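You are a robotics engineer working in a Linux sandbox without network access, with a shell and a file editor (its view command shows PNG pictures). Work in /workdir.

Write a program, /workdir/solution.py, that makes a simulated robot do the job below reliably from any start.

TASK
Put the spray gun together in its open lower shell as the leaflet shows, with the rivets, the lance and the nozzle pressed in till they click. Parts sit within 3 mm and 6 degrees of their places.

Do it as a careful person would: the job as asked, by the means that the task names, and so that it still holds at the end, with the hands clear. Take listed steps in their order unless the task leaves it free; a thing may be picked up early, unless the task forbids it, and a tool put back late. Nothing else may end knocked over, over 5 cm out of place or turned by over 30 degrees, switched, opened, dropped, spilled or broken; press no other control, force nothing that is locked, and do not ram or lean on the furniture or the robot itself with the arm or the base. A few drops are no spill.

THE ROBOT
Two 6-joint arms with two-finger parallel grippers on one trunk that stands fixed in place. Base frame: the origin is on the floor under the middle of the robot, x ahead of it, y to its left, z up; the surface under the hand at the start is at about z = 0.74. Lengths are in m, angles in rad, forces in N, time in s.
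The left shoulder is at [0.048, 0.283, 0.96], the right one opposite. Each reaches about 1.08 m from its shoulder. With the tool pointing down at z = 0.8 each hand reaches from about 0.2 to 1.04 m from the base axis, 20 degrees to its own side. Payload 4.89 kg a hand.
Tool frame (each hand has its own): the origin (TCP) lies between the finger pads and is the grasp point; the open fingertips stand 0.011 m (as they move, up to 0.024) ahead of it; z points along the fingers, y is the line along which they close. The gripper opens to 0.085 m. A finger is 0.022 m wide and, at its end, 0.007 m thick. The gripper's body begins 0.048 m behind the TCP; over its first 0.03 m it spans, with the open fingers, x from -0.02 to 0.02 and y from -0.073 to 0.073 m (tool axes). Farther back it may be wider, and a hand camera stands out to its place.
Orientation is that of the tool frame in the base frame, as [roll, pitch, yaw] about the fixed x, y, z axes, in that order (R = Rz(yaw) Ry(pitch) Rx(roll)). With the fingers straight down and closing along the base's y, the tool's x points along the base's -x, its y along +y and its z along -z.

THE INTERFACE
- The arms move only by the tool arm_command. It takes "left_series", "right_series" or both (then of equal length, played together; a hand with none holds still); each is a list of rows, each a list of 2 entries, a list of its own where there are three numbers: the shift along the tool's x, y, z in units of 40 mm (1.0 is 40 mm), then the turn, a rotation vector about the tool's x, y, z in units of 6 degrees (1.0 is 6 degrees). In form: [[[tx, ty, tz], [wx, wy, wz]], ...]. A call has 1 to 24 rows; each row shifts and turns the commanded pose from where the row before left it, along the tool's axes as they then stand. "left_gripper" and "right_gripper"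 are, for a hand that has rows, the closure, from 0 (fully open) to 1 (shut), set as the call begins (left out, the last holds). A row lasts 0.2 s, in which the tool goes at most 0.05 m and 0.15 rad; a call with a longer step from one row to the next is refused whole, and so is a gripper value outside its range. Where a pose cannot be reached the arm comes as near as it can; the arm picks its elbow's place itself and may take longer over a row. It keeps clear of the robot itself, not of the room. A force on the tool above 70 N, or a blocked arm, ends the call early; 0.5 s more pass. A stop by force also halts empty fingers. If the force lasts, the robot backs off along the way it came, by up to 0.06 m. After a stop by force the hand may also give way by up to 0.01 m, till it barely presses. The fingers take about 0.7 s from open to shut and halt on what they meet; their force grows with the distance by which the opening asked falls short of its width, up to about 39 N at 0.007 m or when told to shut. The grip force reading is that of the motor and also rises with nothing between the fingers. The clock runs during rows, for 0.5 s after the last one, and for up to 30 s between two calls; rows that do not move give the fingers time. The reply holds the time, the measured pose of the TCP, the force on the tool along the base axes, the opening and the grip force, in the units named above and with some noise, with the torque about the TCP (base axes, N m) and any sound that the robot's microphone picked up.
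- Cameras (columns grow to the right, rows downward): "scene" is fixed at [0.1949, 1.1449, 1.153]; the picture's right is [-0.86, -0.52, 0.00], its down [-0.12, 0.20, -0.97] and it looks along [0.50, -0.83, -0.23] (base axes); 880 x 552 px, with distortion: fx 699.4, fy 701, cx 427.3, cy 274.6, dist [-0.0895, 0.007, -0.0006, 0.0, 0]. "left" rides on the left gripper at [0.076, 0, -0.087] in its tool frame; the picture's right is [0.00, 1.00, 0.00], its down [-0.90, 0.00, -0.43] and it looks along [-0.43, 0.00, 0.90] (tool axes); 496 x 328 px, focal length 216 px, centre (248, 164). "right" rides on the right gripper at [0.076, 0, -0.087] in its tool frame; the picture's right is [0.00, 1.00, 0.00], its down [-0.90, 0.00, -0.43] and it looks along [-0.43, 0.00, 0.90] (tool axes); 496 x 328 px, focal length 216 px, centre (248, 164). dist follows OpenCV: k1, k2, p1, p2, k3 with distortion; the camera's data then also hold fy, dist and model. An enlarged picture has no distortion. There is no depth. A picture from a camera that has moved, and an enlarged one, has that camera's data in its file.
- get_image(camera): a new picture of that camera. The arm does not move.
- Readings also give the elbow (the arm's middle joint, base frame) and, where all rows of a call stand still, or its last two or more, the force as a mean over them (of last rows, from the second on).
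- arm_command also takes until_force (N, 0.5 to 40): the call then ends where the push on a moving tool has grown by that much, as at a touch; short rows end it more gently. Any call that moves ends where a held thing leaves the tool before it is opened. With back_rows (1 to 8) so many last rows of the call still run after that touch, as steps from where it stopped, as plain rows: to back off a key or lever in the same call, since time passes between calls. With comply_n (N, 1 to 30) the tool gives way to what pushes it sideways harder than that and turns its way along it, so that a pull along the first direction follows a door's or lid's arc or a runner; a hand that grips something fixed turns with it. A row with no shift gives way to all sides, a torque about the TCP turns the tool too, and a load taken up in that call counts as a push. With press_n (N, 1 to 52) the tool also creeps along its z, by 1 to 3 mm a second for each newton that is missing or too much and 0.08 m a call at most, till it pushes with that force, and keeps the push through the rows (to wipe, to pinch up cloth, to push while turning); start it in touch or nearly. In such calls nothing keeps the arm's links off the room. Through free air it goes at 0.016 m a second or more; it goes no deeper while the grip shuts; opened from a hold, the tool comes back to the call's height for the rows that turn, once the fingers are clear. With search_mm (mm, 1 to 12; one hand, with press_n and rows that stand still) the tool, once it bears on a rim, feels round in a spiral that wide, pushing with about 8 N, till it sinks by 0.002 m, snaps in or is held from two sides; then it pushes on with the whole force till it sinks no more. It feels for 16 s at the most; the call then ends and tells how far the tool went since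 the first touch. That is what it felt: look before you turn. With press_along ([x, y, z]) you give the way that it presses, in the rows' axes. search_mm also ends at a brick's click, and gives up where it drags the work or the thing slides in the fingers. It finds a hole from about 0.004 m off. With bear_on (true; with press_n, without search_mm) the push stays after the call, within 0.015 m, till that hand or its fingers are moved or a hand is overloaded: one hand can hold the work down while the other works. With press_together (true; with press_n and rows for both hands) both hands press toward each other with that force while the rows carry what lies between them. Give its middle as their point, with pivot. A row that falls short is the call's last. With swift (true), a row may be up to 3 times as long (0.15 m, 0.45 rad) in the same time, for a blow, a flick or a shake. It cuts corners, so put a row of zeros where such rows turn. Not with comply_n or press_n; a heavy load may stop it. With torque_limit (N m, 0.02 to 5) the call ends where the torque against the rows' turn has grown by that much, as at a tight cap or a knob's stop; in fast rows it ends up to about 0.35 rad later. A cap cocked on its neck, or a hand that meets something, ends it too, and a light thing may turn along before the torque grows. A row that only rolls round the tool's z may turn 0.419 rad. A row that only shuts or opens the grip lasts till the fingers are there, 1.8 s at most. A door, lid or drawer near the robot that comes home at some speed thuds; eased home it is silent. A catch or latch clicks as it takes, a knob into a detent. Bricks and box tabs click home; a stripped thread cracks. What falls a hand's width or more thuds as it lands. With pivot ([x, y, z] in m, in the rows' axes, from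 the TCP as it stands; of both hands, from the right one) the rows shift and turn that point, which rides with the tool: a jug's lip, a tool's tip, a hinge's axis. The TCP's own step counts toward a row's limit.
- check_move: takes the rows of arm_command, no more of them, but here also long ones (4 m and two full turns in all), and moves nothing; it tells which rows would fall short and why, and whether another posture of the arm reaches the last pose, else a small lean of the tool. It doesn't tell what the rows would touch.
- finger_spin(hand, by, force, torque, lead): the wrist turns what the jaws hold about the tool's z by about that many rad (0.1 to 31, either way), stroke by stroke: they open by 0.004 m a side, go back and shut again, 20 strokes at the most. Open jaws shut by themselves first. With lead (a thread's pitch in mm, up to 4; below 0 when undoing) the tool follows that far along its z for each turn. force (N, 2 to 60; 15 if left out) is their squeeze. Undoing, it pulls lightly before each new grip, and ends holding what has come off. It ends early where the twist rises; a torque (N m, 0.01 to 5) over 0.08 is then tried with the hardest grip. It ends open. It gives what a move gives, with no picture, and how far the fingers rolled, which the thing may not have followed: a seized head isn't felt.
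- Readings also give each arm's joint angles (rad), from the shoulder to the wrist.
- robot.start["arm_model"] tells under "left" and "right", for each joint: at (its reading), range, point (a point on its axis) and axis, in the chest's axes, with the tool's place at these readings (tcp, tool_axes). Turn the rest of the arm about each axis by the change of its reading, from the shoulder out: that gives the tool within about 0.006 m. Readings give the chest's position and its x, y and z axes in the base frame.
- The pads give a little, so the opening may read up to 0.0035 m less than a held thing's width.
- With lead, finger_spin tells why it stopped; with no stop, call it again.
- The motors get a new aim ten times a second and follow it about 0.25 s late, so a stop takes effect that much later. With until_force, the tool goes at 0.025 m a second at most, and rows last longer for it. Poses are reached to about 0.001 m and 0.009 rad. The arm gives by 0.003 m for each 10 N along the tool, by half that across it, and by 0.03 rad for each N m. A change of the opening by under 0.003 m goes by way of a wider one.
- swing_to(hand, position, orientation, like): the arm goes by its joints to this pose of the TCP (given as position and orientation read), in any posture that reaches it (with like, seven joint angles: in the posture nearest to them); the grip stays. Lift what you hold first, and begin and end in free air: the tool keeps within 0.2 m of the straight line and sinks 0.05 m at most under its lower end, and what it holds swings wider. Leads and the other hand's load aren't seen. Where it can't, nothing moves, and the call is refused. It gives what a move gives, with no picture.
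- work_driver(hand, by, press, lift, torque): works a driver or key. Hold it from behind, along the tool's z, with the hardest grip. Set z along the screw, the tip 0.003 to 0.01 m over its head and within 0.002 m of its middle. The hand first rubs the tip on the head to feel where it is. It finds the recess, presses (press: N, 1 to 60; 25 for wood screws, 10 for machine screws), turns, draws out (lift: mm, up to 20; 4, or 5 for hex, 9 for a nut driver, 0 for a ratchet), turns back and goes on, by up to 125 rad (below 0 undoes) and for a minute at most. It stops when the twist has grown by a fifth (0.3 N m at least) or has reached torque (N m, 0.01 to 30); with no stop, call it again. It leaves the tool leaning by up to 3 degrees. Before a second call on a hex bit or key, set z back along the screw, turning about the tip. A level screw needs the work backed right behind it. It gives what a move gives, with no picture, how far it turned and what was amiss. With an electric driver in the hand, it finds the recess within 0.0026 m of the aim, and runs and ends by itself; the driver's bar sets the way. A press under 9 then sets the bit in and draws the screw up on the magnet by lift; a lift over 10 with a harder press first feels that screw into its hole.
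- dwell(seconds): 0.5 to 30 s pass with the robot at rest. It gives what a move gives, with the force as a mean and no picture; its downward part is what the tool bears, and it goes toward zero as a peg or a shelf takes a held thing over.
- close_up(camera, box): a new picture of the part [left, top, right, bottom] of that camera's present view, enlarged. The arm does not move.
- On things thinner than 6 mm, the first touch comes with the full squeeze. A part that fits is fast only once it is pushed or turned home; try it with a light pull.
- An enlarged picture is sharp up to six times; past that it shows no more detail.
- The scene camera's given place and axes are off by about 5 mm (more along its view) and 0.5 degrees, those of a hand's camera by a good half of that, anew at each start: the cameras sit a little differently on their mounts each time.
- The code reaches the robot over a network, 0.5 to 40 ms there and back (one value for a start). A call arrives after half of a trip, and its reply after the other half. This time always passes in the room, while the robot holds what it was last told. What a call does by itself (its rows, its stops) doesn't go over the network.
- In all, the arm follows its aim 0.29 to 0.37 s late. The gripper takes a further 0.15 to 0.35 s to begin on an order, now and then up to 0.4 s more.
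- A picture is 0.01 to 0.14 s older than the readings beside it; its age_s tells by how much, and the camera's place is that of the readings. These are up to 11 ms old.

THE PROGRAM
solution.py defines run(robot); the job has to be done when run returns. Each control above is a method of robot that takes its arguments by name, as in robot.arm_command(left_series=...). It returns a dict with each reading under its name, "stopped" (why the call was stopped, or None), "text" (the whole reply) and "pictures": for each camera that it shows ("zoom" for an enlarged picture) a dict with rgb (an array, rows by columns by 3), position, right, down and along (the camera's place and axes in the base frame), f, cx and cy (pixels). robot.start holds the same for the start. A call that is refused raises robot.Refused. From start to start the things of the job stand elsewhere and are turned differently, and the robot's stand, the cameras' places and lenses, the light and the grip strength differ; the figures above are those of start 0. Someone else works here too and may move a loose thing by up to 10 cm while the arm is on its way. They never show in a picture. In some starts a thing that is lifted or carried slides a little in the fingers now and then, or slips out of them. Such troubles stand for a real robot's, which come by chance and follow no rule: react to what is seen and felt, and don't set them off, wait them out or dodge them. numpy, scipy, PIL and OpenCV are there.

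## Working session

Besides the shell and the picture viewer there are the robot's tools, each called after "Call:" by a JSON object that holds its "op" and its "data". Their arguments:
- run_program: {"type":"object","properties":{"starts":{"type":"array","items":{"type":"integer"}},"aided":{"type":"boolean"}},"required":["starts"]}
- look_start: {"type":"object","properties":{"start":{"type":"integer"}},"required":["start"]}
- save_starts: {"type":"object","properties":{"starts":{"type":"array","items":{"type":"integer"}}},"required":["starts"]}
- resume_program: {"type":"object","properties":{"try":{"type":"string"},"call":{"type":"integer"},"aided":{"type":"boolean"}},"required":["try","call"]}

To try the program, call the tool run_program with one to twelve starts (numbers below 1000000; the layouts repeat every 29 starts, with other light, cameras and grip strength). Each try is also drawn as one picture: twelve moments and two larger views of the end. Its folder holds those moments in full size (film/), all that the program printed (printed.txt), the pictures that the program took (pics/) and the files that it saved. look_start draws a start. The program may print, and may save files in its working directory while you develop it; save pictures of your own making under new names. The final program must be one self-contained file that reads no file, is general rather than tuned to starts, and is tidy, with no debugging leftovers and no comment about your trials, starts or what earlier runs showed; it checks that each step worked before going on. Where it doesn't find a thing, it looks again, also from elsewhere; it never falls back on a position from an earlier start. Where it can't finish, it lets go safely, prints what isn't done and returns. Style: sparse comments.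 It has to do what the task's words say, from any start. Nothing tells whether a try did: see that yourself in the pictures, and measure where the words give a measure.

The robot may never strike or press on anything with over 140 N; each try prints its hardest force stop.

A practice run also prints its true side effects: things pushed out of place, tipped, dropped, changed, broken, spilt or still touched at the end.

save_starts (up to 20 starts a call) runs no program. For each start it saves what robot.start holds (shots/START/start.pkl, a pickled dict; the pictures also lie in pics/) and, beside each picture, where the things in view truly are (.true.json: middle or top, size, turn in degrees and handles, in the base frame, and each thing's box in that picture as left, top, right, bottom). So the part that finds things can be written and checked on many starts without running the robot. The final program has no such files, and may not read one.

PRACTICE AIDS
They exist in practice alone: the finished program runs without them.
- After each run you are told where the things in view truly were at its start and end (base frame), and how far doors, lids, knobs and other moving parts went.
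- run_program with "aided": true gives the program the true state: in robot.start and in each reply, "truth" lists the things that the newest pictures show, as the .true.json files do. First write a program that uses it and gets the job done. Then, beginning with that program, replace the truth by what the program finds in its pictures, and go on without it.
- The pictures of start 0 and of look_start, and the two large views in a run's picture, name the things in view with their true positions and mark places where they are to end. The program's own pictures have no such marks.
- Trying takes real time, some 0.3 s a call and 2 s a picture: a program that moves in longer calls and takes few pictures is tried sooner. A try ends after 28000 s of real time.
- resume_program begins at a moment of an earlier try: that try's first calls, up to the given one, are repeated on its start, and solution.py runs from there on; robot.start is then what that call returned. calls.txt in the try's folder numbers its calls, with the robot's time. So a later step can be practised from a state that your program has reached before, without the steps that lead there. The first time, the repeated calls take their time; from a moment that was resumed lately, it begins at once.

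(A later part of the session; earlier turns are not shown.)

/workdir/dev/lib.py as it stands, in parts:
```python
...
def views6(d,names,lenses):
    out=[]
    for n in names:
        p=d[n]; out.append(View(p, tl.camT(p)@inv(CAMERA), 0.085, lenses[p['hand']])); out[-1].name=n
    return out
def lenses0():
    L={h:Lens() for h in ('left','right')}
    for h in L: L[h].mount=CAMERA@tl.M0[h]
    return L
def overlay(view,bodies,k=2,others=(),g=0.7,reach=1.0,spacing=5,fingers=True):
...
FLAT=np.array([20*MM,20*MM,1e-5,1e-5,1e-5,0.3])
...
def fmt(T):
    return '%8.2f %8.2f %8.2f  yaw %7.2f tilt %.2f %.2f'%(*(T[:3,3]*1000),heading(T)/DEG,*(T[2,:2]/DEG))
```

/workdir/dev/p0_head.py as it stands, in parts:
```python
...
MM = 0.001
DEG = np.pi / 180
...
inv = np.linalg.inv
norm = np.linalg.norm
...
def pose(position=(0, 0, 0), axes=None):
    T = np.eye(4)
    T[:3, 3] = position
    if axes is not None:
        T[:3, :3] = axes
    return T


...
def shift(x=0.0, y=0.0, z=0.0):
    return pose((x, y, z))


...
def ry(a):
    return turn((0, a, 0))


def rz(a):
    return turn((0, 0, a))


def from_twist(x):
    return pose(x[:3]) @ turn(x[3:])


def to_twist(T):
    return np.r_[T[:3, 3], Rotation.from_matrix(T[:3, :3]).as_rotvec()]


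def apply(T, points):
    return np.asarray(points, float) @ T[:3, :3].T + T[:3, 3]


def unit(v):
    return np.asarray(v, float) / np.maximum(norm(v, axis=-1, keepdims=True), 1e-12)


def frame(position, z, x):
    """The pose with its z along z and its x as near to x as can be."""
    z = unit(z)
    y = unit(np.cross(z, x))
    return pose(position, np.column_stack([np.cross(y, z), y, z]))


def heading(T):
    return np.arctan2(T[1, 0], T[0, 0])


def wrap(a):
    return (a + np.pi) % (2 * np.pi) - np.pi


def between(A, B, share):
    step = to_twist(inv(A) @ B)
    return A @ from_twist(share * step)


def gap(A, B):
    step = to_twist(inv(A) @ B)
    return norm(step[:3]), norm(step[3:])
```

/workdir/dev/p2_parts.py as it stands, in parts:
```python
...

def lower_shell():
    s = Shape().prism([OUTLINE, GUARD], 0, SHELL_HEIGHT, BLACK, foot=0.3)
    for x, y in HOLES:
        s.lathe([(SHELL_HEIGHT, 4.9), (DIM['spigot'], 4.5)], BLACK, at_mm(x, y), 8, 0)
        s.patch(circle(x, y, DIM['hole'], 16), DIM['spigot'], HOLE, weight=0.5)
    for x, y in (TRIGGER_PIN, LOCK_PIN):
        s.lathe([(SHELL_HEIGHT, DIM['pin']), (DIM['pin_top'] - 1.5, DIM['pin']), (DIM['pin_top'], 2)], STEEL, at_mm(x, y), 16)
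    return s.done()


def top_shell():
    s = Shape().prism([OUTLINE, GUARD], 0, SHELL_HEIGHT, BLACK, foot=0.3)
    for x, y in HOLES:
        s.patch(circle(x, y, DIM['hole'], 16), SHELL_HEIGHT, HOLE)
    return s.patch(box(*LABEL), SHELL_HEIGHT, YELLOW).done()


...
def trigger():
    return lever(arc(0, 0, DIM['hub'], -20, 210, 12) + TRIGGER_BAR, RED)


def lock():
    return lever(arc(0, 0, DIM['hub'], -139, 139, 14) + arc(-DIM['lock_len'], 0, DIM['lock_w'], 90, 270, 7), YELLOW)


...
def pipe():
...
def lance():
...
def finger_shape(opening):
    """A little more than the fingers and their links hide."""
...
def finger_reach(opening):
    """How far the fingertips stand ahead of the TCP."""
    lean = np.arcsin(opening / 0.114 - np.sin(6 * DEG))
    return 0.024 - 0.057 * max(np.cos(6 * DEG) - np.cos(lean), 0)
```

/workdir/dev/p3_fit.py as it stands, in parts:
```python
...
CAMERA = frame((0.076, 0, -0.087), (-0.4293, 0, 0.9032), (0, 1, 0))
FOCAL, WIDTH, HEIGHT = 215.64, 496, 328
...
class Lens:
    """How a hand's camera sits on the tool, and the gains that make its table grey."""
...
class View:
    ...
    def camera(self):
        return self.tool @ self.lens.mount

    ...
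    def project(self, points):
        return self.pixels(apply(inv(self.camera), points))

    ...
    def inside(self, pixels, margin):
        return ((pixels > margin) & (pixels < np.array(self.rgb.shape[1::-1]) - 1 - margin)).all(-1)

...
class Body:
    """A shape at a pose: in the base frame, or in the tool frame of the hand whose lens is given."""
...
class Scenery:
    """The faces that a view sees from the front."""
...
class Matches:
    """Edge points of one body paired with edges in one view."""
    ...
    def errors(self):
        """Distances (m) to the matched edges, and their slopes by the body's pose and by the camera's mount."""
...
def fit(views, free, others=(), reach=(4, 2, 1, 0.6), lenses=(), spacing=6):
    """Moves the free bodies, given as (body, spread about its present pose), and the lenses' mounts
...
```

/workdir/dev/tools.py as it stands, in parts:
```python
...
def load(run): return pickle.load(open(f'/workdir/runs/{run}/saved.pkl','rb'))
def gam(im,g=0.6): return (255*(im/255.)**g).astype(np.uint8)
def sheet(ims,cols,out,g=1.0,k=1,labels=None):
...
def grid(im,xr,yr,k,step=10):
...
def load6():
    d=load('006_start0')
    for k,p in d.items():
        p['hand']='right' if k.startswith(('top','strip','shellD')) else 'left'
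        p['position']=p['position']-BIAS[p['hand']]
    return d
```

View /workdir/pics/s1.png

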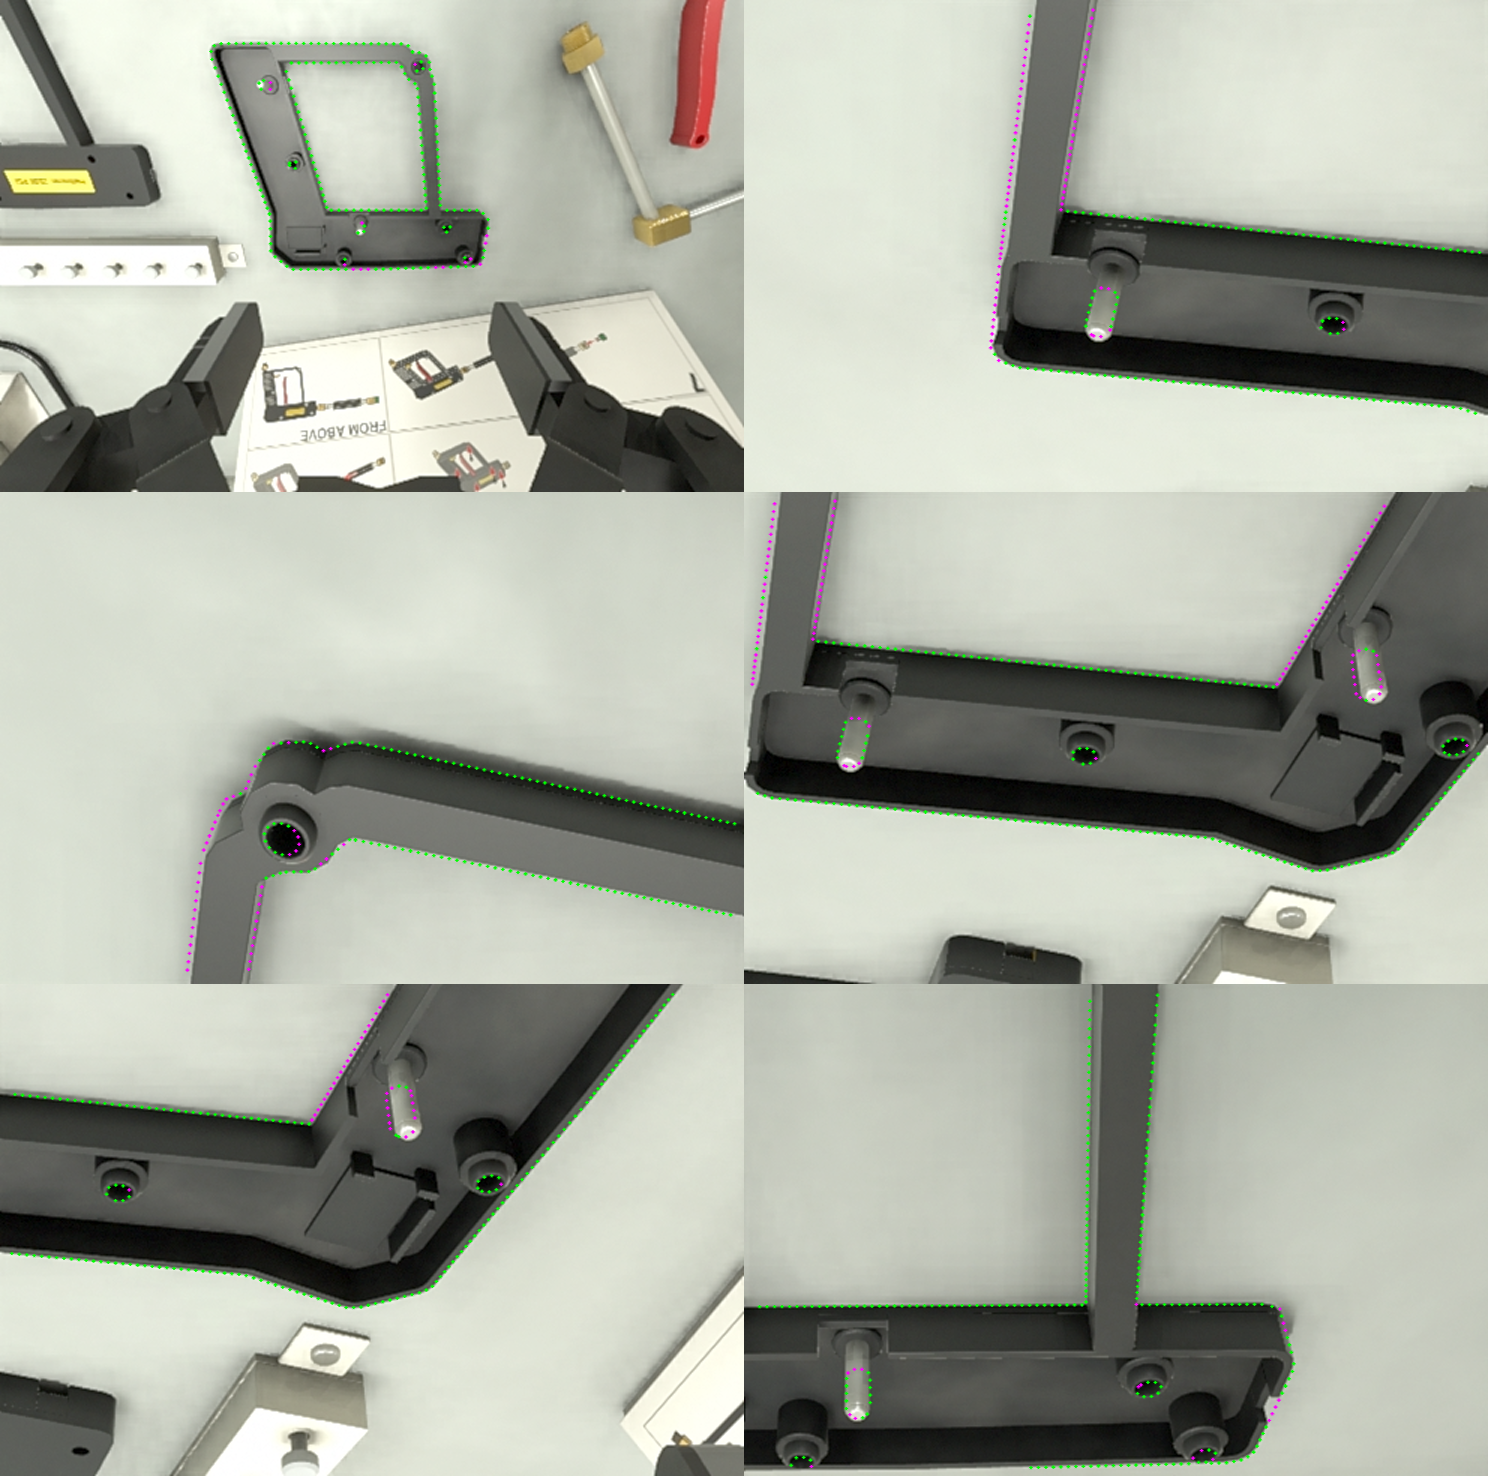

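View /workdir/pics/s2.png

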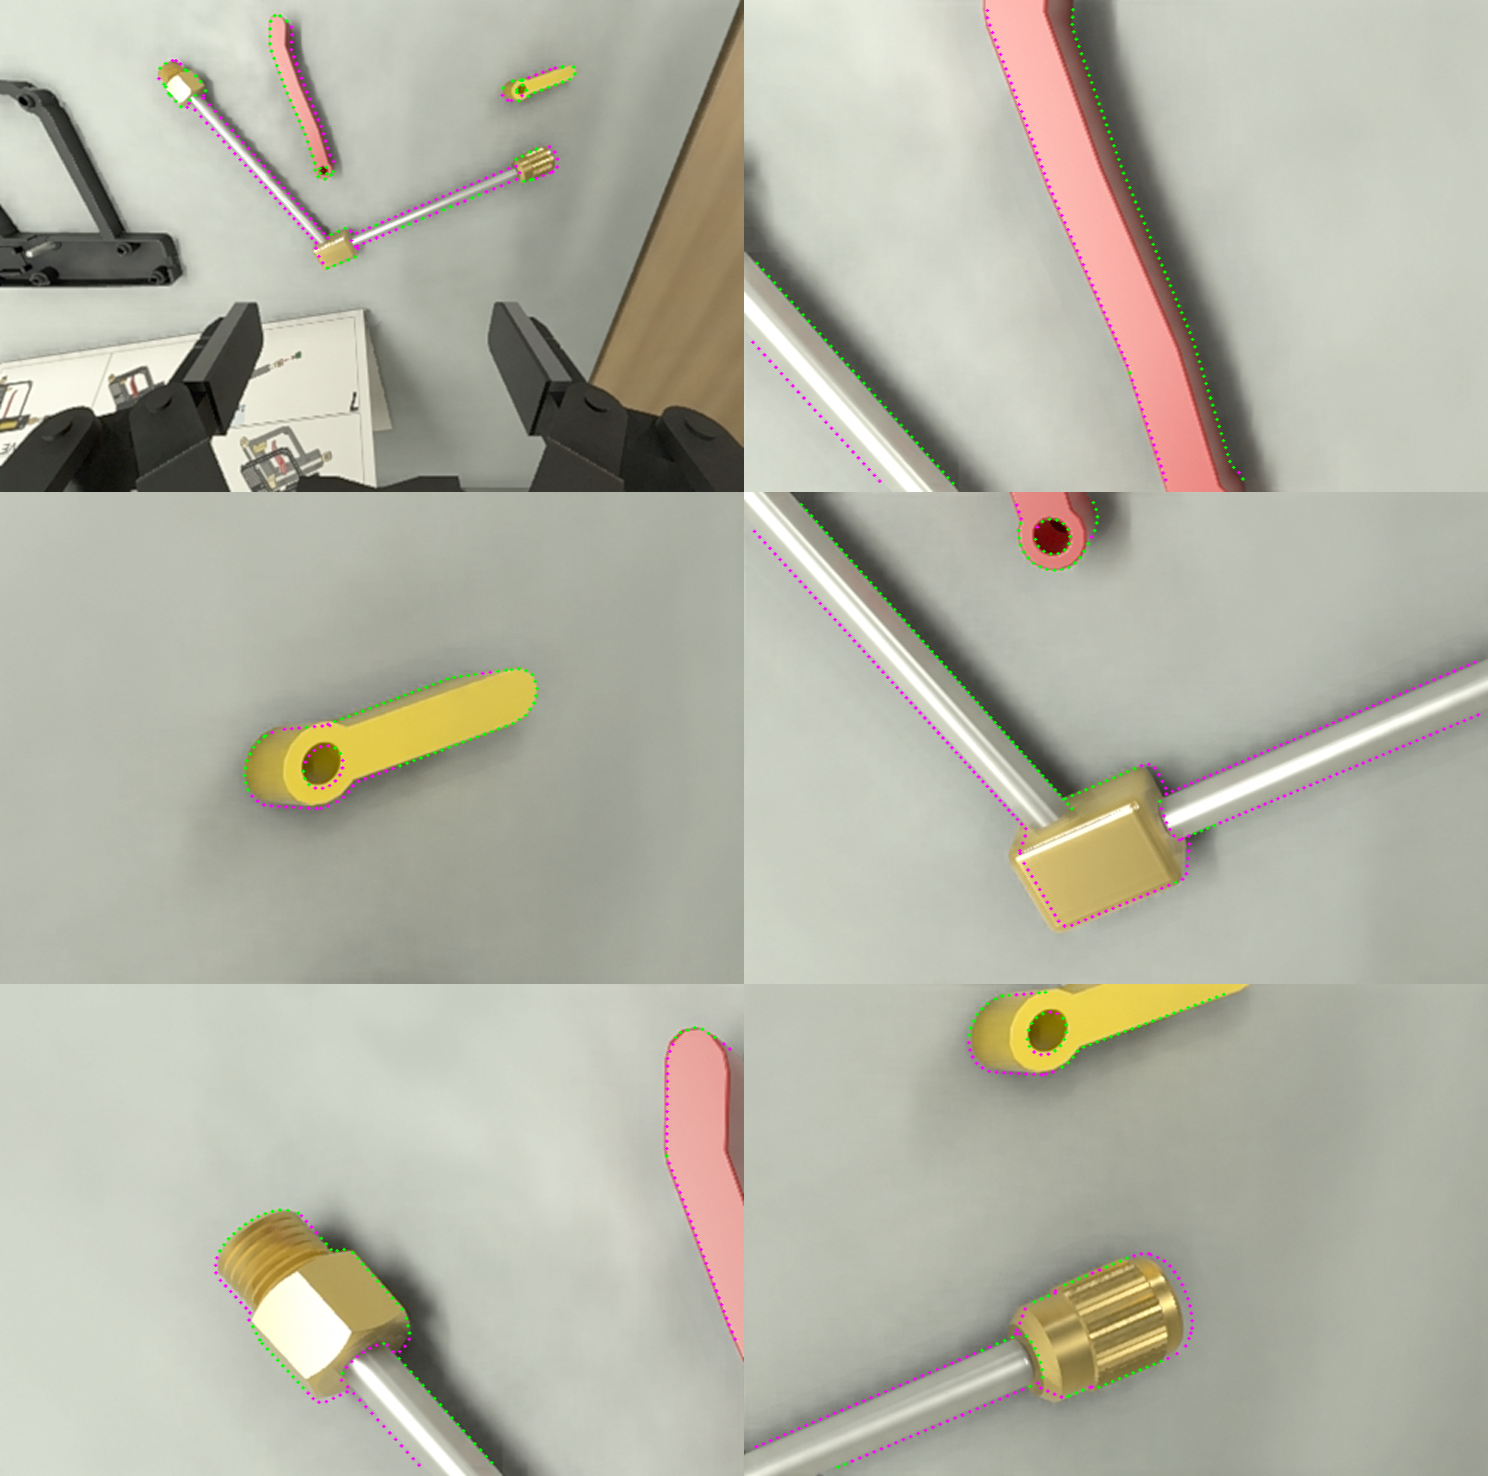

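```bash
cd /workdir; cat > dev/refine.py <<'E'
exec(open('/workdir/dev/lib.py').read())
def locate(shape,pts):
    a,d=shape.a,shape.b-shape.a
    t=np.clip(((pts[:,None]-a)*d).sum(-1)/np.maximum((d*d).sum(-1),1e-14),0,1)
    dist=norm(a+t[...,None]*d-pts[:,None],axis=-1); k=dist.argmin(1)
    return k,t[np.arange(len(pts)),k]
def refine(items,get,put,sig,rounds=(1.5,1,.7,.5,.4),station=(0.3*MM,0.04*DEG),verbose=True):
    """items: (builder, body, spread, views, others); get()/put(x): parameter vector"""
    x0=get().copy(); x=x0.copy(); sig=np.broadcast_to(sig,x.shape)
    allv=[v for it in items for v in it[3]]
    st={}
    for v in allv:
        if not hasattr(v,'tool0'): v.tool0=v.tool.copy()
        st.setdefault(tuple(np.round(v.tool0[:3,3]/0.004)),[]).append(v)
    stl=list(st.values())
    n=len(x); nb=6*len(items); N=n+nb+6*len(stl)
    for w in rounds:
        put(x); base=[it[0]() for it in items]
        for it,s in zip(items,base): it[1].shape=s
        ds=[]
        for j in range(n):
            y=x.copy(); y[j]+=0.01; put(y); ds.append([it[0]() for it in items])
        put(x)
        H=np.zeros((N,N)); g=np.zeros(N); E=[]
        H[range(n),range(n)]=sig**-2.; g[:n]=(x-x0)/sig**2
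        for i,it in enumerate(items):
            k=n+6*i; H[range(k,k+6),range(k,k+6)]=it[2]**-2.
        for i,vs in enumerate(stl):
            k=n+nb+6*i; p=np.repeat(station,3)**-2.; H[range(k,k+6),range(k,k+6)]=p
            g[k:k+6]=p*to_twist(inv(vs[0].tool0@vs[0].lens.mount)@vs[0].camera)
        for i,(bld,body,sp,views,others) in enumerate(items):
            for v in views:
                sc=Scenery(v,[body]+list(others)+[Body(finger_shape(v.opening),np.eye(4),v.lens)])
                m=Matches(v,body,sc,w*MM,4)
                if not m.count: continue
                e,jb,jm=m.errors(); k,t=locate(body.shape,m.points)
                J=np.zeros((m.count,N))
                for j in range(n):
                    s=ds[j][i]; J[:,j]=((s.a[k]+t[:,None]*(s.b[k]-s.a[k])-m.points)*jb[:,:3]).sum(1)/0.01
                J[:,n+6*i:n+6*i+6]=jb
                if body.held_by is not v.lens:
                    q=[a for a,vs in enumerate(stl) if v in vs][0]; J[:,n+nb+6*q:n+nb+6*q+6]=jm
                ww=m.weight*m.trust/(1+(e/max(.4*w*MM,.5*m.pixel))**2)**2/(1.5*m.pixel+.3*MM)**2
                H+=J.T@(J*ww[:,None]); g+=J.T@(ww*e); E+=list(abs(e[m.trust>.5]))
        step=-np.linalg.solve(H,g); x=x+step[:n]
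        for i,it in enumerate(items): it[1].T=it[1].T@from_twist(step[n+6*i:n+6*i+6])
        for i,vs in enumerate(stl):
            for v in set(vs): v.tool=v.camera@from_twist(step[n+nb+6*i:n+nb+6*i+6])@inv(v.lens.mount)
        if verbose: print(w,'median err mm %.3f'%(np.median(E)*1000))
    put(x)
    for it in items: it[1].shape=it[0]()
    if verbose:
        for vs in stl: print(getattr(vs[0],'name',''),np.round(to_twist(inv(vs[0].tool0@vs[0].lens.mount)@vs[0].camera)*np.repeat([1000,1/DEG],3),2))
    return x,np.sqrt(np.diag(inv(H)))[:n]
def params(keys=(),lists=()):
    G=globals()
    def get(): return np.concatenate([[DIM[k] for k in keys]]+[np.ravel(G[l]) for l in lists]).astype(float)
    def put(x):
        for k,v in zip(keys,x): DIM[k]=v
        i=len(keys)
        for l in lists:
            sh=np.shape(G[l]); m=int(np.prod(sh)); a=x[i:i+m].reshape(sh); i+=m
            G[l]=[tuple(r) for r in a] if a.ndim>1 else tuple(a)
    def show():
        print({k:round(float(DIM[k]),2) for k in keys})
        for l in lists:
            a=np.round(np.array(G[l]),1); print(l,'=',[tuple(map(float,r)) for r in a] if a.ndim>1 else tuple(map(float,a)))
    return get,put,show
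E
cat > /tmp/a.py <<'E'
exec(open('/workdir/dev/refine.py').read())
d=tl.load6(); L=lenses0(); P=pickle.load(open('dev/poses0.pkl','rb'))
def grp(*g): return views6(d,[k for k in d if k.startswith(g)],L)
sh=Body(None,P['sh']); tp=Body(None,P['tp'])
get,put,show=params(['hole','pin','spigot','pin_top'],['OUTLINE','GUARD','HOLES','TRIGGER_PIN','LOCK_PIN','LABEL'])
x,s=refine([(lower_shell,sh,FLAT,grp('shell'),[]),(top_shell,tp,FLAT,grp('top'),[])],get,put,0.7)
show(); print(fmt(sh.T),fmt(tp.T))
V=grp('pipe')
tr=Body(trigger(),P['tr']); lk=Body(lock(),P['lk']); pp=Body(pipe(),P['pp'])
get,put,show=params('hub bore lock_len lock_w height block bw bh barrel cl cr kr hx slant hlen hexl hexr thr thl tube'.split(),['TRIGGER_BAR'])
x,s=refine([(trigger,tr,FLAT,V,[lk,pp]),(lock,lk,FLAT,V,[tr,pp]),(pipe,pp,FLAT,V,[tr,lk])],get,put,1.5,rounds=(3,2,2,1.5,1,1,.7,.5))
show(); print(np.round(s[:20],2)); print(fmt(tr.T),fmt(lk.T),fmt(pp.T),sep='\n')
tl.sheet([overlay(v,[tr,lk,pp],k=1) for v in V if v.name[-1] in '234'],3,'s2.png')
la=Body(lance(),P['la']); V=grp('lance')
get,put,show=params('l0 lt s0 s1 sr n0 n1 nr plug l2'.split())
x,s=refine([(lance,la,FLAT,V,[])],get,put,1.,rounds=(2,1.5,1,1,.7,.5)); show(); print(fmt(la.T))
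tl.sheet([overlay(v,[la],k=1.5) for v in V if '_' in v.name],2,'s1.png')
E
time python3 /tmp/a.py
```

```text
1.5 median err mm 0.209
1 median err mm 0.063
0.7 median err mm 0.057
0.5 median err mm 0.055
0.4 median err mm 0.053
shellA [ 0.02  0.24 -0.05 -0.02  0.    0.  ]
shellB [-0.3   0.13 -0.32 -0.01 -0.02  0.01]
shellC [-0.11  0.3  -0.14 -0.03 -0.01 -0.01]
shellD [-0.08  0.09  0.01 -0.01 -0.   -0.  ]
topA [-0.01 -0.17  0.32  0.    0.    0.01]
topB [-0.12 -0.05  0.33 -0.01 -0.   -0.  ]
topB_2 [-0.03 -0.04  0.11 -0.   -0.    0.  ]
topC [-0.28 -0.04  0.04 -0.01 -0.02 -0.01]
{'hole': 3.24, 'pin': 2.98, 'spigot': 20.04, 'pin_top': 28.17}
OUTLINE = [(-106.4, 43.1), (-106.6, 80.0), (-104.8, 83.9), (-100.5, 85.9), (-10.0, 89.2), (68.0, 89.5), (71.3, 88.2), (84.2, 74.7), (85.8, 70.9), (81.4, 37.4), (107.2, -81.0), (105.9, -86.4), (101.0, -89.3), (65.0, -88.4), (-26.9, -88.7), (-30.0, -87.8), (-34.3, -83.5), (-38.1, -83.8), (-44.2, -81.4), (-47.0, -75.1), (-46.2, -72.1), (-49.9, -67.1), (-64.7, 37.1), (-100.6, 36.9), (-104.7, 38.7)]
GUARD = [(-54.8, 37.2), (34.5, 37.5), (60.5, -78.6), (-25.1, -79.0), (-29.3, -74.2), (-31.0, -69.0), (-36.1, -66.2), (-40.4, -63.7)]
HOLES = [(-90.8, 76.6), (-69.6, 46.7), (20.2, 79.1), (56.1, -7.5), (-38.1, -74.9)]
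TRIGGER_PIN = (4.4, 46.9)
LOCK_PIN = (70.3, -63.4)
LABEL = (-62.8, 3.4, 56.7, 73.9)
  847.48    13.28   739.99  yaw  -90.20 tilt 0.00 -0.00   788.06  -272.05   740.00  yaw  -90.85 tilt -0.00 -0.00
3 median err mm 0.433
2 median err mm 0.115
2 median err mm 0.099
1.5 median err mm 0.094
1 median err mm 0.090
1 median err mm 0.086
0.7 median err mm 0.085
0.5 median err mm 0.083
pipeA [ 0.07  0.04  0.22 -0.01 -0.01  0.01]
pipeB [-0.31 -0.05 -0.17  0.01 -0.02 -0.  ]
pipeC [-0.23  0.14 -0.03 -0.02 -0.01 -0.01]
{'hub': 6.73, 'bore': 3.51, 'lock_len': 32.82, 'lock_w': 4.43, 'height': 19.6, 'block': 33.22, 'bw': 11.57, 'bh': 10.52, 'barrel': 149.67, 'cl': 27.95, 'cr': 10.67, 'kr': 11.27, 'hx': 20.63, 'slant': 12.23, 'hlen': 159.66, 'hexl': 14.47, 'hexr': 12.68, 'thr': 8.82, 'thl': 10.22, 'tube': 5.02}
TRIGGER_BAR = [(-4.9, -5.0), (-2.9, -31.0), (3.4, -62.6), (6.6, -87.4), (2.9, -98.8), (3.2, -102.5), (6.0, -105.0), (10.0, -105.0), (12.8, -102.1), (17.3, -88.2), (13.8, -61.0), (7.6, -29.7), (5.5, -4.2)]
[0.06 0.08 0.34 0.15 0.14 0.23 0.15 0.21 0.28 0.29 0.11 0.08 0.22 0.08
 0.29 0.51 0.15 0.17 0.48 0.05]
  822.43   267.89   740.01  yaw  -80.25 tilt -0.00 -0.00
  764.02   413.24   740.00  yaw  -70.98 tilt -0.00 -0.00
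  888.59   288.23   750.99  yaw  -64.93 tilt 0.00 0.00
2 median err mm 0.191
1.5 median err mm 0.052
1 median err mm 0.054
1 median err mm 0.051
0.7 median err mm 0.047
0.5 median err mm 0.043
lanceA [ 0.    0.12  0.11 -0.01 -0.    0.  ]
lanceB [-0.13 -0.02 -0.08  0.   -0.01 -0.01]
{'l0': -95.98, 'lt': 6.21, 's0': -49.24, 's1': 51.83, 'sr': 13.18, 'n0': 71.08, 'n1': 79.75, 'nr': 8.69, 'plug': 5.43, 'l2': 95.06}
  638.12     7.09   751.50  yaw  -85.68 tilt -0.00 0.00
real	0m23.347s
user	0m31.161s
sys	0m0.473s
```

```bash
cd /workdir; python3 - <<'E'
import re
s=open('dev/p2_parts.py').read()
a=s.index('OUTLINE ='); b=s.index('def lower_shell')
s=s[:a]+'''OUTLINE = [(-106.4, 43.1), (-106.6, 80), (-104.8, 83.9), (-100.5, 85.9), (-10, 89.2), (68, 89.5), (71.3, 88.2),
           (84.2, 74.7), (85.8, 70.9), (81.4, 37.4), (107.2, -81), (105.9, -86.4), (101, -89.3), (65, -88.4),
           (-26.9, -88.7), (-30, -87.8), (-34.3, -83.5), (-38.1, -83.8), (-44.2, -81.4), (-47, -75.1), (-46.2, -72.1),
           (-49.9, -67.1), (-64.7, 37.1), (-100.6, 36.9), (-104.7, 38.7)]
GUARD = [(-54.8, 37.2), (34.5, 37.5), (60.5, -78.6), (-25.1, -79), (-29.3, -74.2), (-31, -69), (-36.1, -66.2),
         (-40.4, -63.7)]
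HOLES = [(-90.8, 76.6), (-69.6, 46.7), (20.2, 79.1), (56.1, -7.5), (-38.1, -74.9)]
TRIGGER_PIN, LOCK_PIN = (4.4, 46.9), (70.3, -63.4)
LABEL = (-62.8, 3.4, 56.7, 73.9)
TRIGGER_BAR = [(-4.9, -5), (-2.9, -31), (3.4, -62.6), (6.6, -87.4), (2.9, -98.8), (3.2, -102.5), (6, -105),
               (10, -105), (12.8, -102.1), (17.3, -88.2), (13.8, -61), (7.6, -29.7), (5.5, -4.2)]
DIM = dict(hole=3.24, pin=3.0, pin_top=28.1, spigot=20, hub=6.73, bore=3.5, lock_len=32.8, lock_w=4.43, height=19.8,
           block=33.2, bw=11.5, bh=10.7, tube=5.1, barrel=149.7, cl=28, cr=10.67, kr=11.25, hx=20.6, slant=12.23, hlen=159.7, hexl=14.5,
           hexr=12.7, thr=8.8, thl=10.2, l0=-96, l1=-68, lt=6.2, s0=-49.2, s1=51.8, sr=13.2, n0=71.1, n1=79.8, nr=8.7, plug=5.45,
           l2=95.1, cap=11, cap0=-16.3, cap1=1, nplug=5.5, nend=16, head=6.3, shank=2.8, headh=6)


'''+s[b:]
open('dev/p2_parts.py','w').write(s)
E
cat > /tmp/a.py <<'E'
exec(open('/workdir/dev/lib.py').read())
d=tl.load6(); L=lenses0()
def vortho(views,T,z,xr,yr,k):
    xs=np.arange(xr[0],xr[1],1/k)+0.5/k; ys=np.arange(yr[1],yr[0],-1/k)-0.5/k
    X,Y=np.meshgrid(xs,ys); P=apply(T,np.stack([X,Y,0*X+z],-1)*MM)
    out=np.zeros(X.shape+(3,),np.uint8)
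    for v in views:
        px=np.float32(v.project(P)); m=v.inside(px,1)
        out[m]=cv2.remap(v.rgb,px,None,cv2.INTER_CUBIC)[m]
    return out
ims=[]
for g in ('shellA','shellC'):
    V=views6(d,[k for k in d if k.startswith(g)],L)
    sh=Body(lower_shell(),shift(.8475,.0133,.74)@rz(-90.2*DEG)); fit(V,[(sh,FLAT)])
    for z,xr,yr in ((16,(-115,-65),(35,90)),(12,(28,88),(35,90)),(16,(55,110),(-100,-45))):
        ims.append(tl.grid(tl.gam(vortho(V,sh.T,z,xr,yr,8),.5),xr,yr,8,5))
tl.sheet(ims,3,'s1.png')
E
python3 /tmp/a.py
```

```text
(no output)
```

View /workdir/pics/s1.png

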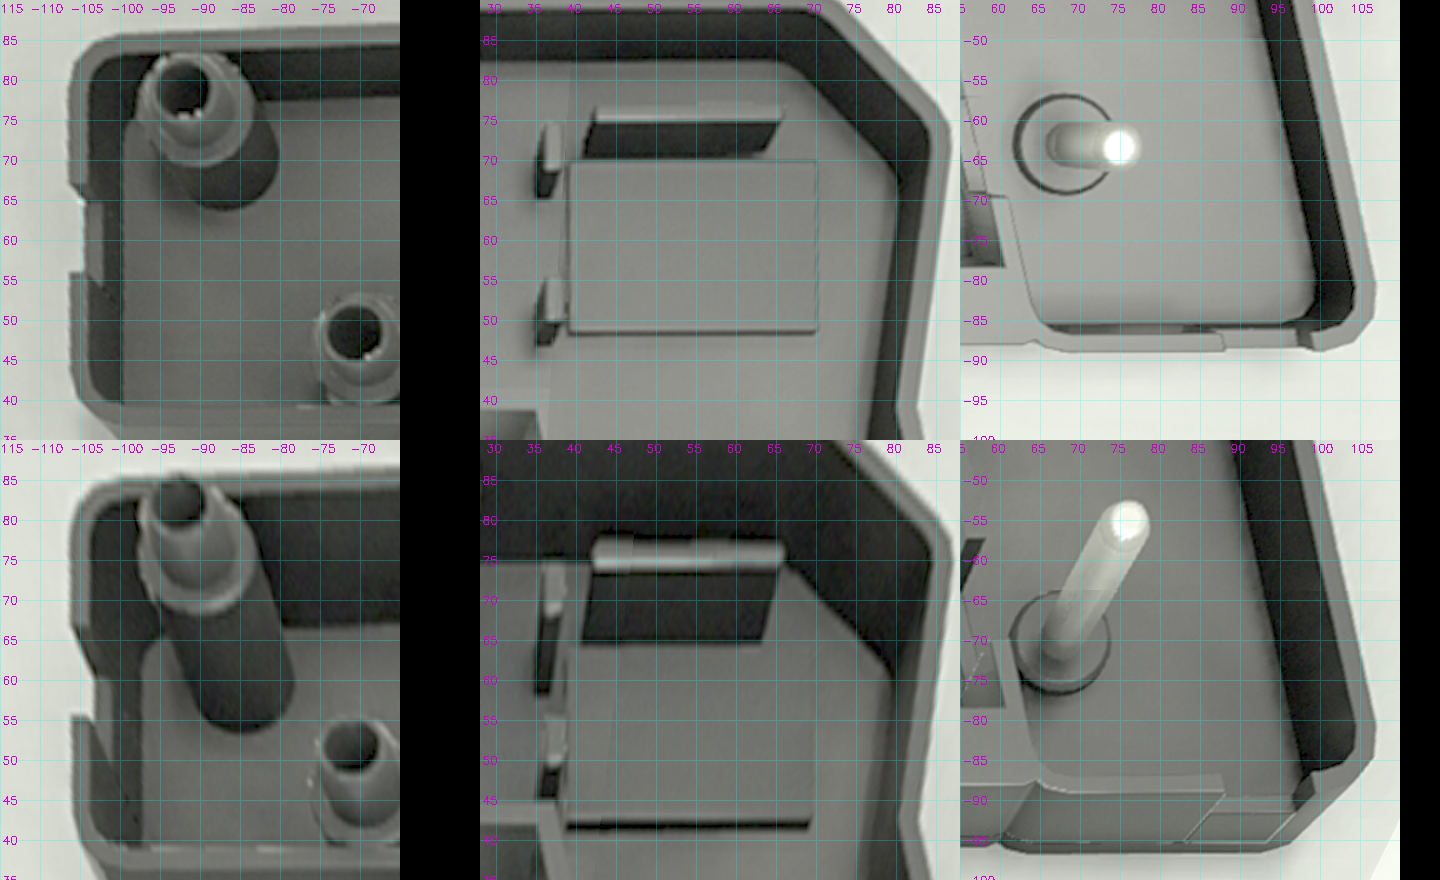

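```bash
cd /workdir; cat > dev/p5_arm.py <<'E'

# ---------------------------------------------------------------- arms

STILL = [[0.0, 0.0, 0.0], [0.0, 0.0, 0.0]]
DOWN = ry(np.pi)


class Trouble(Exception):
    pass


class Kinematics:
    def __init__(self, start, name):
        model = start['arm_model'][name]
        chest = pose(start['chest position'], np.transpose(start['chest axes']))
        self.real = np.flatnonzero(norm(model['axis'], axis=1) > 0.5)
        self.rest, self.limits = np.array(model['at'])[self.real], np.array(model['range'])[self.real]
        self.points = apply(chest, model['point'])[self.real]
        self.axes = unit(model['axis'])[self.real] @ chest[:3, :3].T
        self.tool = chest @ pose(model['tcp'], np.transpose(model['tool_axes']))

    def forward(self, q):
        T, axes, points = np.eye(4), [], []
        for axis, point, angle in zip(self.axes, self.points, q - self.rest):
            axes.append(T[:3, :3] @ axis)
            points.append(apply(T, point))
            R = cv2.Rodrigues(axis * angle)[0]
            T = T @ pose(point - R @ point, R)
        T = T @ self.tool
        return T, np.c_[np.cross(axes, T[:3, 3] - np.array(points)), axes].T

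    def solve(self, target):
        """The joint angles for this pose with the elbow up and the wrist as at rest, or None."""
        q = self.rest.copy()
        for _ in range(30):
            T, J = self.forward(q)
            error = np.r_[target[:3, 3] - T[:3, 3], cv2.Rodrigues(target[:3, :3] @ T[:3, :3].T)[0].ravel()]
            if norm(error) < 1e-3:
                q[5] = wrap(q[5])
                return q
            step = J.T @ np.linalg.solve(J @ J.T + 1e-4 * np.eye(6), error)
            q += step * min(1, 0.6 / abs(step).max())
            q[2] = max(q[2], 0.1)
        return None

    def ease(self, target):
        """How far (rad) the joints stay from their stops and from the stretched arm; below 0 if out of reach."""
        q = self.solve(target)
        if q is None:
            return -1.0
        return min((q - self.limits[:, 0]).min(), (self.limits[:, 1] - q).min(), 0.6 * (abs(np.sin(q[4])) - 0.3) + 0.3)


class Arm:
    def __init__(self, cell, name):
        self.cell, self.name = cell, name
        self.kinematics = Kinematics(cell.robot.start, name)
        self.lens = Lens()

    def reading(self, key):
        return np.array(self.cell.latest[f'{self.name}_{key}'])

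    @property
    def tool(self):
        return pose(self.reading('position'), Rotation.from_euler('xyz', self.reading('orientation')).as_matrix())

    @property
    def opening(self):
        return float(self.reading('grip_width'))

    def command(self, rows, closure=None, **options):
        if closure is not None:
            options[f'{self.name}_gripper'] = float(closure)
        self.cell.latest = self.cell.robot.arm_command(**{f'{self.name}_series': rows}, **options)
        return self.cell.latest

    def rows(self, path, step):
        rows, here = [], self.tool
        for target in path:
            length, angle = gap(here, target)
            count = int(max(length / step, angle / min(0.14, 5 * step))) + 1
            stops = [between(here, target, k / count) for k in range(count + 1)]
            for a, b in zip(stops, stops[1:]):
                x = to_twist(inv(a) @ b)
                rows.append([list(x[:3] / 0.04), list(x[3:] / (6 * DEG))])
            here = target
        return rows

    def move(self, *path, step=0.04, rest=0, opening=None, **options):
        """Runs through these poses; returns why it stopped early, or None."""
        rows = self.rows(path, step) + [STILL] * rest
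        closure = None if opening is None else closure_for(opening)
        for i in range(0, len(rows), 24):
            stopped = self.command(rows[i:i + 24], closure, **options)['stopped']
            if stopped:
                return stopped
        return None

    def settle(self, target, within=0.4 * MM, point=(0, 0, 0), tries=6):
        """Corrects the pose till this point of the tool is where the target puts it."""
        for _ in range(tries):
            miss = norm(apply(self.tool, point) - apply(target, point))
            if miss < within and gap(self.tool, target)[1] < 0.5 * DEG:
                break
            self.move(between(self.tool, target, 0.8), step=0.005, rest=3)

    def grip(self, opening):
        self.command([STILL] * 7, closure_for(opening))

    def picture(self, points=None):
        """A whole view, or an enlarged one round these points."""
        robot = self.cell.robot
        if points is None:
            picture = robot.get_image(camera=self.name)['pictures'][self.name]
        else:
            seen = apply(inv(self.tool @ self.lens.mount), points)
            size = np.array([WIDTH, HEIGHT])
            pixels = np.clip(size / 2 + FOCAL * seen[:, :2] / np.maximum(seen[:, 2:], 0.02), 0, size)
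            half = size / 2 * np.clip((np.ptp(pixels, axis=0) * 1.1 / size).max() + 0.03, 1 / 6, 1)
            middle = np.clip((pixels.min(0) + pixels.max(0)) / 2, half, size - half)
            window = [float(v) for v in (*(middle - half), *(middle + half))]
            picture = robot.close_up(camera=self.name, box=window)['pictures']['zoom']
        axes = frame((0, 0, 0), picture['along'], picture['right'])[:3, :3] @ CAMERA[:3, :3].T
        return View(picture, pose(self.reading('position'), axes), self.opening, self.lens)


def closure_for(opening):
    return float(np.interp(opening, [0, 0.0083, 0.0173, 0.034, 0.059, 0.085], [1, 0.9, 0.8, 0.6, 0.3, 0]))
E
cat > dev/x_dev.py <<'E'


# ---- development only
import pickle, time


class Spy:
    def __init__(s, robot):
        s.r = robot; s.start = robot.start; s.Refused = robot.Refused; s.n = 0; s.truth = {}
    def __getattr__(s, k):
        f = getattr(s.r, k)
        def g(**kw):
            r = f(**kw); s.n += 1
            for t in r.get('truth') or []:
                s.truth.setdefault(t['name'], []).append(t)
            if k not in ('get_image', 'close_up'):
                h = 'left' if ('left_series' in kw or kw.get('hand') == 'left') else 'right'
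                opts = {a: (round(b, 2) if isinstance(b, float) else b) for a, b in kw.items() if not a.endswith('series') and a != 'press_along'}
                extra = {a: b for a, b in r.items() if not a.startswith(('left', 'right', 'chest', 'truth', 'pictures', 'text', 't')) and b}
                if h + '_position' in r:
                    LOG.append('#%d t%.1f %s n%d %s p%s F%s M%s w%.1f g%.0f %s' % (s.n, r['t'], h[0], len(kw.get(h + '_series', [])), opts, np.round(np.array(r[h + '_position']) * 1000, 1).tolist(), r[h + '_ft_force'], r[h + '_moment'], r[h + '_grip_width'] * 1000, r[h + '_gripper_force'], extra or ''))
                TEXTS.append((s.n, r.get('text')))
            return r
        return g


LOG, TEXTS, VIEWS = [], [], []
_picture = Arm.picture


def spy_picture(self, points=None):
    v = _picture(self, points)
    VIEWS.append(dict(n=self.cell.robot.n, hand=self.name, rgb=v.rgb, f=v.f, cx=v.centre[0] + .5, cy=v.centre[1] + .5, tool=v.tool, opening=v.opening, mount=self.lens.mount.copy(), gains=self.lens.gains.copy()))
    v.n = self.cell.robot.n
    return v


Arm.picture = spy_picture


def fmt(T):
    return '[%.2f %.2f %.2f yaw %.2f tilt %.2f %.2f]' % (*(T[:3, 3] * 1000), heading(T) / DEG, *(T[2, :2] / DEG))


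def tw(T):
    return np.round(to_twist(T) * np.repeat([1000, 1 / DEG], 3), 2).tolist()


def note(*a):
    LOG.append('   ' + ' '.join(str(x) for x in a))


def dump(**more):
    open('log.txt', 'w').write('\n'.join(LOG) + '\n')
    pickle.dump(dict(views=VIEWS, texts=TEXTS, **more), open('views.pkl', 'wb'))
E
cat > dev/e7.py <<'E'

class Cell:
    def __init__(s, robot):
        s.robot = robot; s.latest = robot.start
        s.left, s.right = Arm(s, 'left'), Arm(s, 'right')

FLAT = np.array([20*MM, 20*MM, 1e-5, 1e-5, 1e-5, 0.3])
LEVEL = np.array([20*MM, 20*MM, 3*MM, 0.001, 0.001, 0.3])

def viewpoint(point, distance, axes, row=100):
    ray = unit((0, (row - 164) / FOCAL, 1))
    T = axes.copy(); T[:3, 3] = point - apply(axes @ CAMERA, distance * ray)
    return T

def pts(b): return apply(b.T, b.shape.corners)

def calibrate(arm, b, yaws):
    V = []
    for yaw, lean in yaws:
        T = viewpoint(apply(b.T, b.shape.middle), 0.24, rz(yaw*DEG) @ ry(-lean*DEG) @ DOWN)
        note('ease', arm.kinematics.ease(T))
        arm.move(T, rest=4)
        V += [arm.picture(), arm.picture(pts(b))]
        p = pts(b)
        V += [arm.picture(apply(b.T, np.array([(-110, 35, 16), (-60, 90, 16), (-110, 90, 16), (-40, 0, 16)])*MM)), arm.picture(apply(b.T, np.array([(50, -90, 16), (110, -90, 16), (50, -20, 16), (110, -20, 16)])*MM))]
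    a = fit(V, [(b, LEVEL)], reach=(8, 4, 2, 1, .6, .6), lenses=[arm.lens])
    note('cal', a, fmt(b.T), tw(inv(CAMERA) @ arm.lens.mount))

def grasp_pose(point, axes, depth, width):
    """fingertips depth beyond the point"""
    T = axes.copy(); T[:3, 3] = point
    return T @ shift(z=depth - finger_reach(width))

def run(robot):
    c = Cell(Spy(robot)); L, R = c.left, c.right
    try:
        sh = Body(lower_shell(), shift(.848, .013, .74) @ rz(-90*DEG))
        tp = Body(top_shell(), shift(.788, -.272, .74) @ rz(-91*DEG))
        pp = Body(pipe(), shift(.8886, .2882, .751) @ rz(-64.93*DEG))
        home = R.tool
        calibrate(R, tp, [(-40, 0), (0, 20), (50, 0)])
        R.move(home)
        calibrate(L, sh, [(-60, 0), (-20, 20), (30, 0)])
        # pipe
        yaw = heading(pp.T) + np.pi
        G = grasp_pose(apply(pp.T, (-0.055, 0, 0)), rz(heading(pp.T)) @ DOWN, 0.008, 0.010)
        note('ease', L.kinematics.ease(G))
        L.move(shift(z=.1) @ G, rest=4, opening=0.03)
        V = [L.picture()] + [L.picture(apply(pp.T, np.array(q)*MM)) for q in ([(-10, -20, 0), (40, 20, 0)], [(-185, -15, 0), (-140, 15, 0)], [(40, -150, 0), (75, -190, 0)])]
        note('pipe', fit(V, [(pp, FLAT)]), fmt(pp.T))
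        G = grasp_pose(apply(pp.T, (-0.055, 0, 0)), rz(heading(pp.T)) @ DOWN, 0.008, 0.010)
        L.move(shift(z=.02) @ G, rest=3); L.settle(shift(z=.02) @ G)
        L.command([STILL]*10)
        L.move(G, step=0.005, until_force=8)
        L.command([STILL]*10)
        L.picture()
        L.grip(0)
        L.command([STILL]*10)
        held = Body(pp.shape, inv(L.tool) @ pp.T, L.lens)
        L.picture()
        L.move(shift(z=.02) @ L.tool, step=0.004)
        L.command([STILL]*15)
        L.picture()
        L.move(shift(z=.03) @ L.tool, step=0.01)
        L.command([STILL]*24)
        V = [L.picture()]
        L.command([STILL]*24)
        T0 = held.T.copy()
        note('held', fit(V, [(held, np.array([3*MM]*3+[.1]*3))], reach=(8, 4, 2, 1, .6)), tw(inv(T0) @ held.T), fmt(L.tool @ held.T))
        L.move(shift(z=-.06) @ L.tool, step=0.004, until_force=4)
        L.grip(0.03)
        L.move(shift(z=.1) @ L.tool)
        L.move(shift(.55, .35, 1.0) @ DOWN)
        # shell
        G = grasp_pose(apply(sh.T, (0.066, -0.01, 0.008)), rz(heading(sh.T) + np.pi/2 + 12.4*DEG) @ ry(-10*DEG) @ DOWN, 0.003, 0.045)
        G = shift(*(apply(sh.T, (0.0685, -0.012, 0)) - apply(sh.T, (0.066, -0.01, 0)))) @ G
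        note('ease', R.kinematics.ease(G))
        R.move(shift(z=.1) @ G, rest=4, opening=0.065)
        R.picture()
        R.move(shift(z=.03) @ G, rest=3); R.settle(shift(z=.03) @ G)
        R.move(G, step=0.005, until_force=8)
        R.picture()
        R.grip(0)
        R.command([STILL]*10)
        R.move(shift(z=.008) @ R.tool, step=0.002, until_force=15)
        R.command([STILL]*10)
        R.picture()
        R.move(shift(x=-.065) @ R.tool, step=0.005, until_force=15)
        R.move(shift(z=-.012) @ R.tool, step=0.002, until_force=4)
        R.grip(0.065)
        R.move(shift(z=.15) @ R.tool)
        R.picture()
    finally:
        dump()
E
cat > mk.sh <<'E'
#!/bin/bash
cd /workdir/dev; cat p0_head.py p1_shape.py p2_parts.py p3_fit.py $( [ -f p4_find.py ] && echo p4_find.py ) p5_arm.py "$@" > ../solution.py; python3 -m py_compile ../solution.py
E
chmod +x mk.sh; ./mk.sh x_dev.py e7.py; cat > /tmp/a.py <<'E'
exec(open('/workdir/solution.py').read())
s=pickle.load(open('/workdir/shots/0/start.pkl','rb'))
for h in ('left','right'):
    K=Kinematics(s,h); print(K.forward(K.rest)[0].round(3))
    t=time.time()
    for x in (.6,.8,.9,.93,.96,1.0): print(x,[round(K.ease(shift(x,-.137*(1 if h=='right' else -1),.79)@ry(-l*DEG)@DOWN),2) for l in (0,10,20,30)])
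    print(time.time()-t)
E
python3 /tmp/a.py
```

```text
[[-1.     0.001  0.     0.557]
 [ 0.001  1.    -0.     0.242]
 [-0.    -0.    -1.     1.   ]
 [ 0.     0.     0.     1.   ]]
0.6 [np.float64(0.72), np.float64(0.72), np.float64(0.72), np.float64(0.71)]
0.8 [np.float64(0.72), np.float64(0.72), np.float64(0.72), np.float64(0.72)]
0.9 [np.float64(0.58), np.float64(0.72), np.float64(0.72), np.float64(0.72)]
0.93 [np.float64(0.26), np.float64(0.66), np.float64(0.72), np.float64(0.72)]
0.96 [-1.0, np.float64(0.41), np.float64(0.71), np.float64(0.72)]
1.0 [-1.0, -1.0, np.float64(0.39), np.float64(0.66)]
0.031189441680908203
[[-1.000e+00  1.000e-03  0.000e+00  6.060e-01]
 [ 1.000e-03  1.000e+00 -0.000e+00 -2.330e-01]
 [-0.000e+00 -0.000e+00 -1.000e+00  1.024e+00]
 [ 0.000e+00  0.000e+00  0.000e+00  1.000e+00]]
0.6 [np.float64(0.72), np.float64(0.72), np.float64(0.72), np.float64(0.71)]
0.8 [np.float64(0.72), np.float64(0.72), np.float64(0.72), np.float64(0.72)]
0.9 [np.float64(0.57), np.float64(0.72), np.float64(0.72), np.float64(0.72)]
0.93 [np.float64(0.26), np.float64(0.66), np.float64(0.72), np.float64(0.72)]
0.96 [-1.0, np.float64(0.42), np.float64(0.71), np.float64(0.72)]
1.0 [-1.0, -1.0, np.float64(0.39), np.float64(0.65)]
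0.02776813507080078
```

Call:
{"op": "run_program", "data": {"starts": [0], "aided": true}}

```text
start 0: the program ran to its end; ended at 111 s after 82 calls; force stops 0; side effects: none; picture: runs/010_start0/film.png
truly, at the start (base frame, m): lower gun shell middle [0.848, 0.013, 0.754], turned -90.0 degrees; gun valve pipe middle [0.789, 0.301, 0.751], turned 130.0 degrees; gun trigger middle [0.775, 0.255, 0.75], turned -80.0 degrees; trigger lock middle [0.76, 0.428, 0.75], turned -71.0 degrees; top gun shell middle [0.788, -0.272, 0.748], turned -91.0 degrees; push rivet middle [0.93, -0.137, 0.76], turned 180.0 degrees; push rivet middle [0.93, -0.173, 0.76], turned 180.0 degrees; push rivet middle [0.93, -0.209, 0.76], turned 180.0 degrees; push rivet middle [0.93, -0.245, 0.76], turned 180.0 degrees; push rivet middle [0.93, -0.281, 0.76], turned 180.0 degrees; short lance middle [0.638, 0.007, 0.751], turned 20.0 degrees; lance nozzle middle [0.93, -0.338, 0.773], turned -167.0 degrees; black lead middle [0.693, -0.436, 0.743]; black plug middle [0.78, -0.415, 0.746], turned -90.0 degrees; black plug middle [0.78, -0.457, 0.746], turned -90.0 degrees; red lead middle [0.697, -0.53, 0.743]
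truly, at the end (base frame, m): lower gun shell middle [0.781, 0.015, 0.754], turned -90.0 degrees; gun valve pipe middle [0.789, 0.301, 0.751], turned 131.0 degrees; gun trigger middle [0.775, 0.255, 0.75], turned -80.0 degrees; trigger lock middle [0.76, 0.428, 0.75], turned -71.0 degrees; top gun shell middle [0.788, -0.272, 0.748], turned -91.0 degrees; push rivet middle [0.93, -0.137, 0.76], turned 180.0 degrees; push rivet middle [0.93, -0.173, 0.76], turned 180.0 degrees; push rivet middle [0.93, -0.209, 0.76], turned 180.0 degrees; push rivet middle [0.93, -0.245, 0.76], turned 180.0 degrees; push rivet middle [0.93, -0.281, 0.76], turned 180.0 degrees; short lance middle [0.638, 0.007, 0.751], turned 20.0 degrees; lance nozzle middle [0.93, -0.338, 0.773], turned -167.0 degrees; spray gun leaflet middle [1.1, 0.109, 0.873], turned -79.0 degrees; black plug middle [0.78, -0.415, 0.746], turned -90.0 degrees; black lead middle [0.693, -0.436, 0.743]; black plug middle [0.78, -0.457, 0.746], turned -90.0 degrees
```

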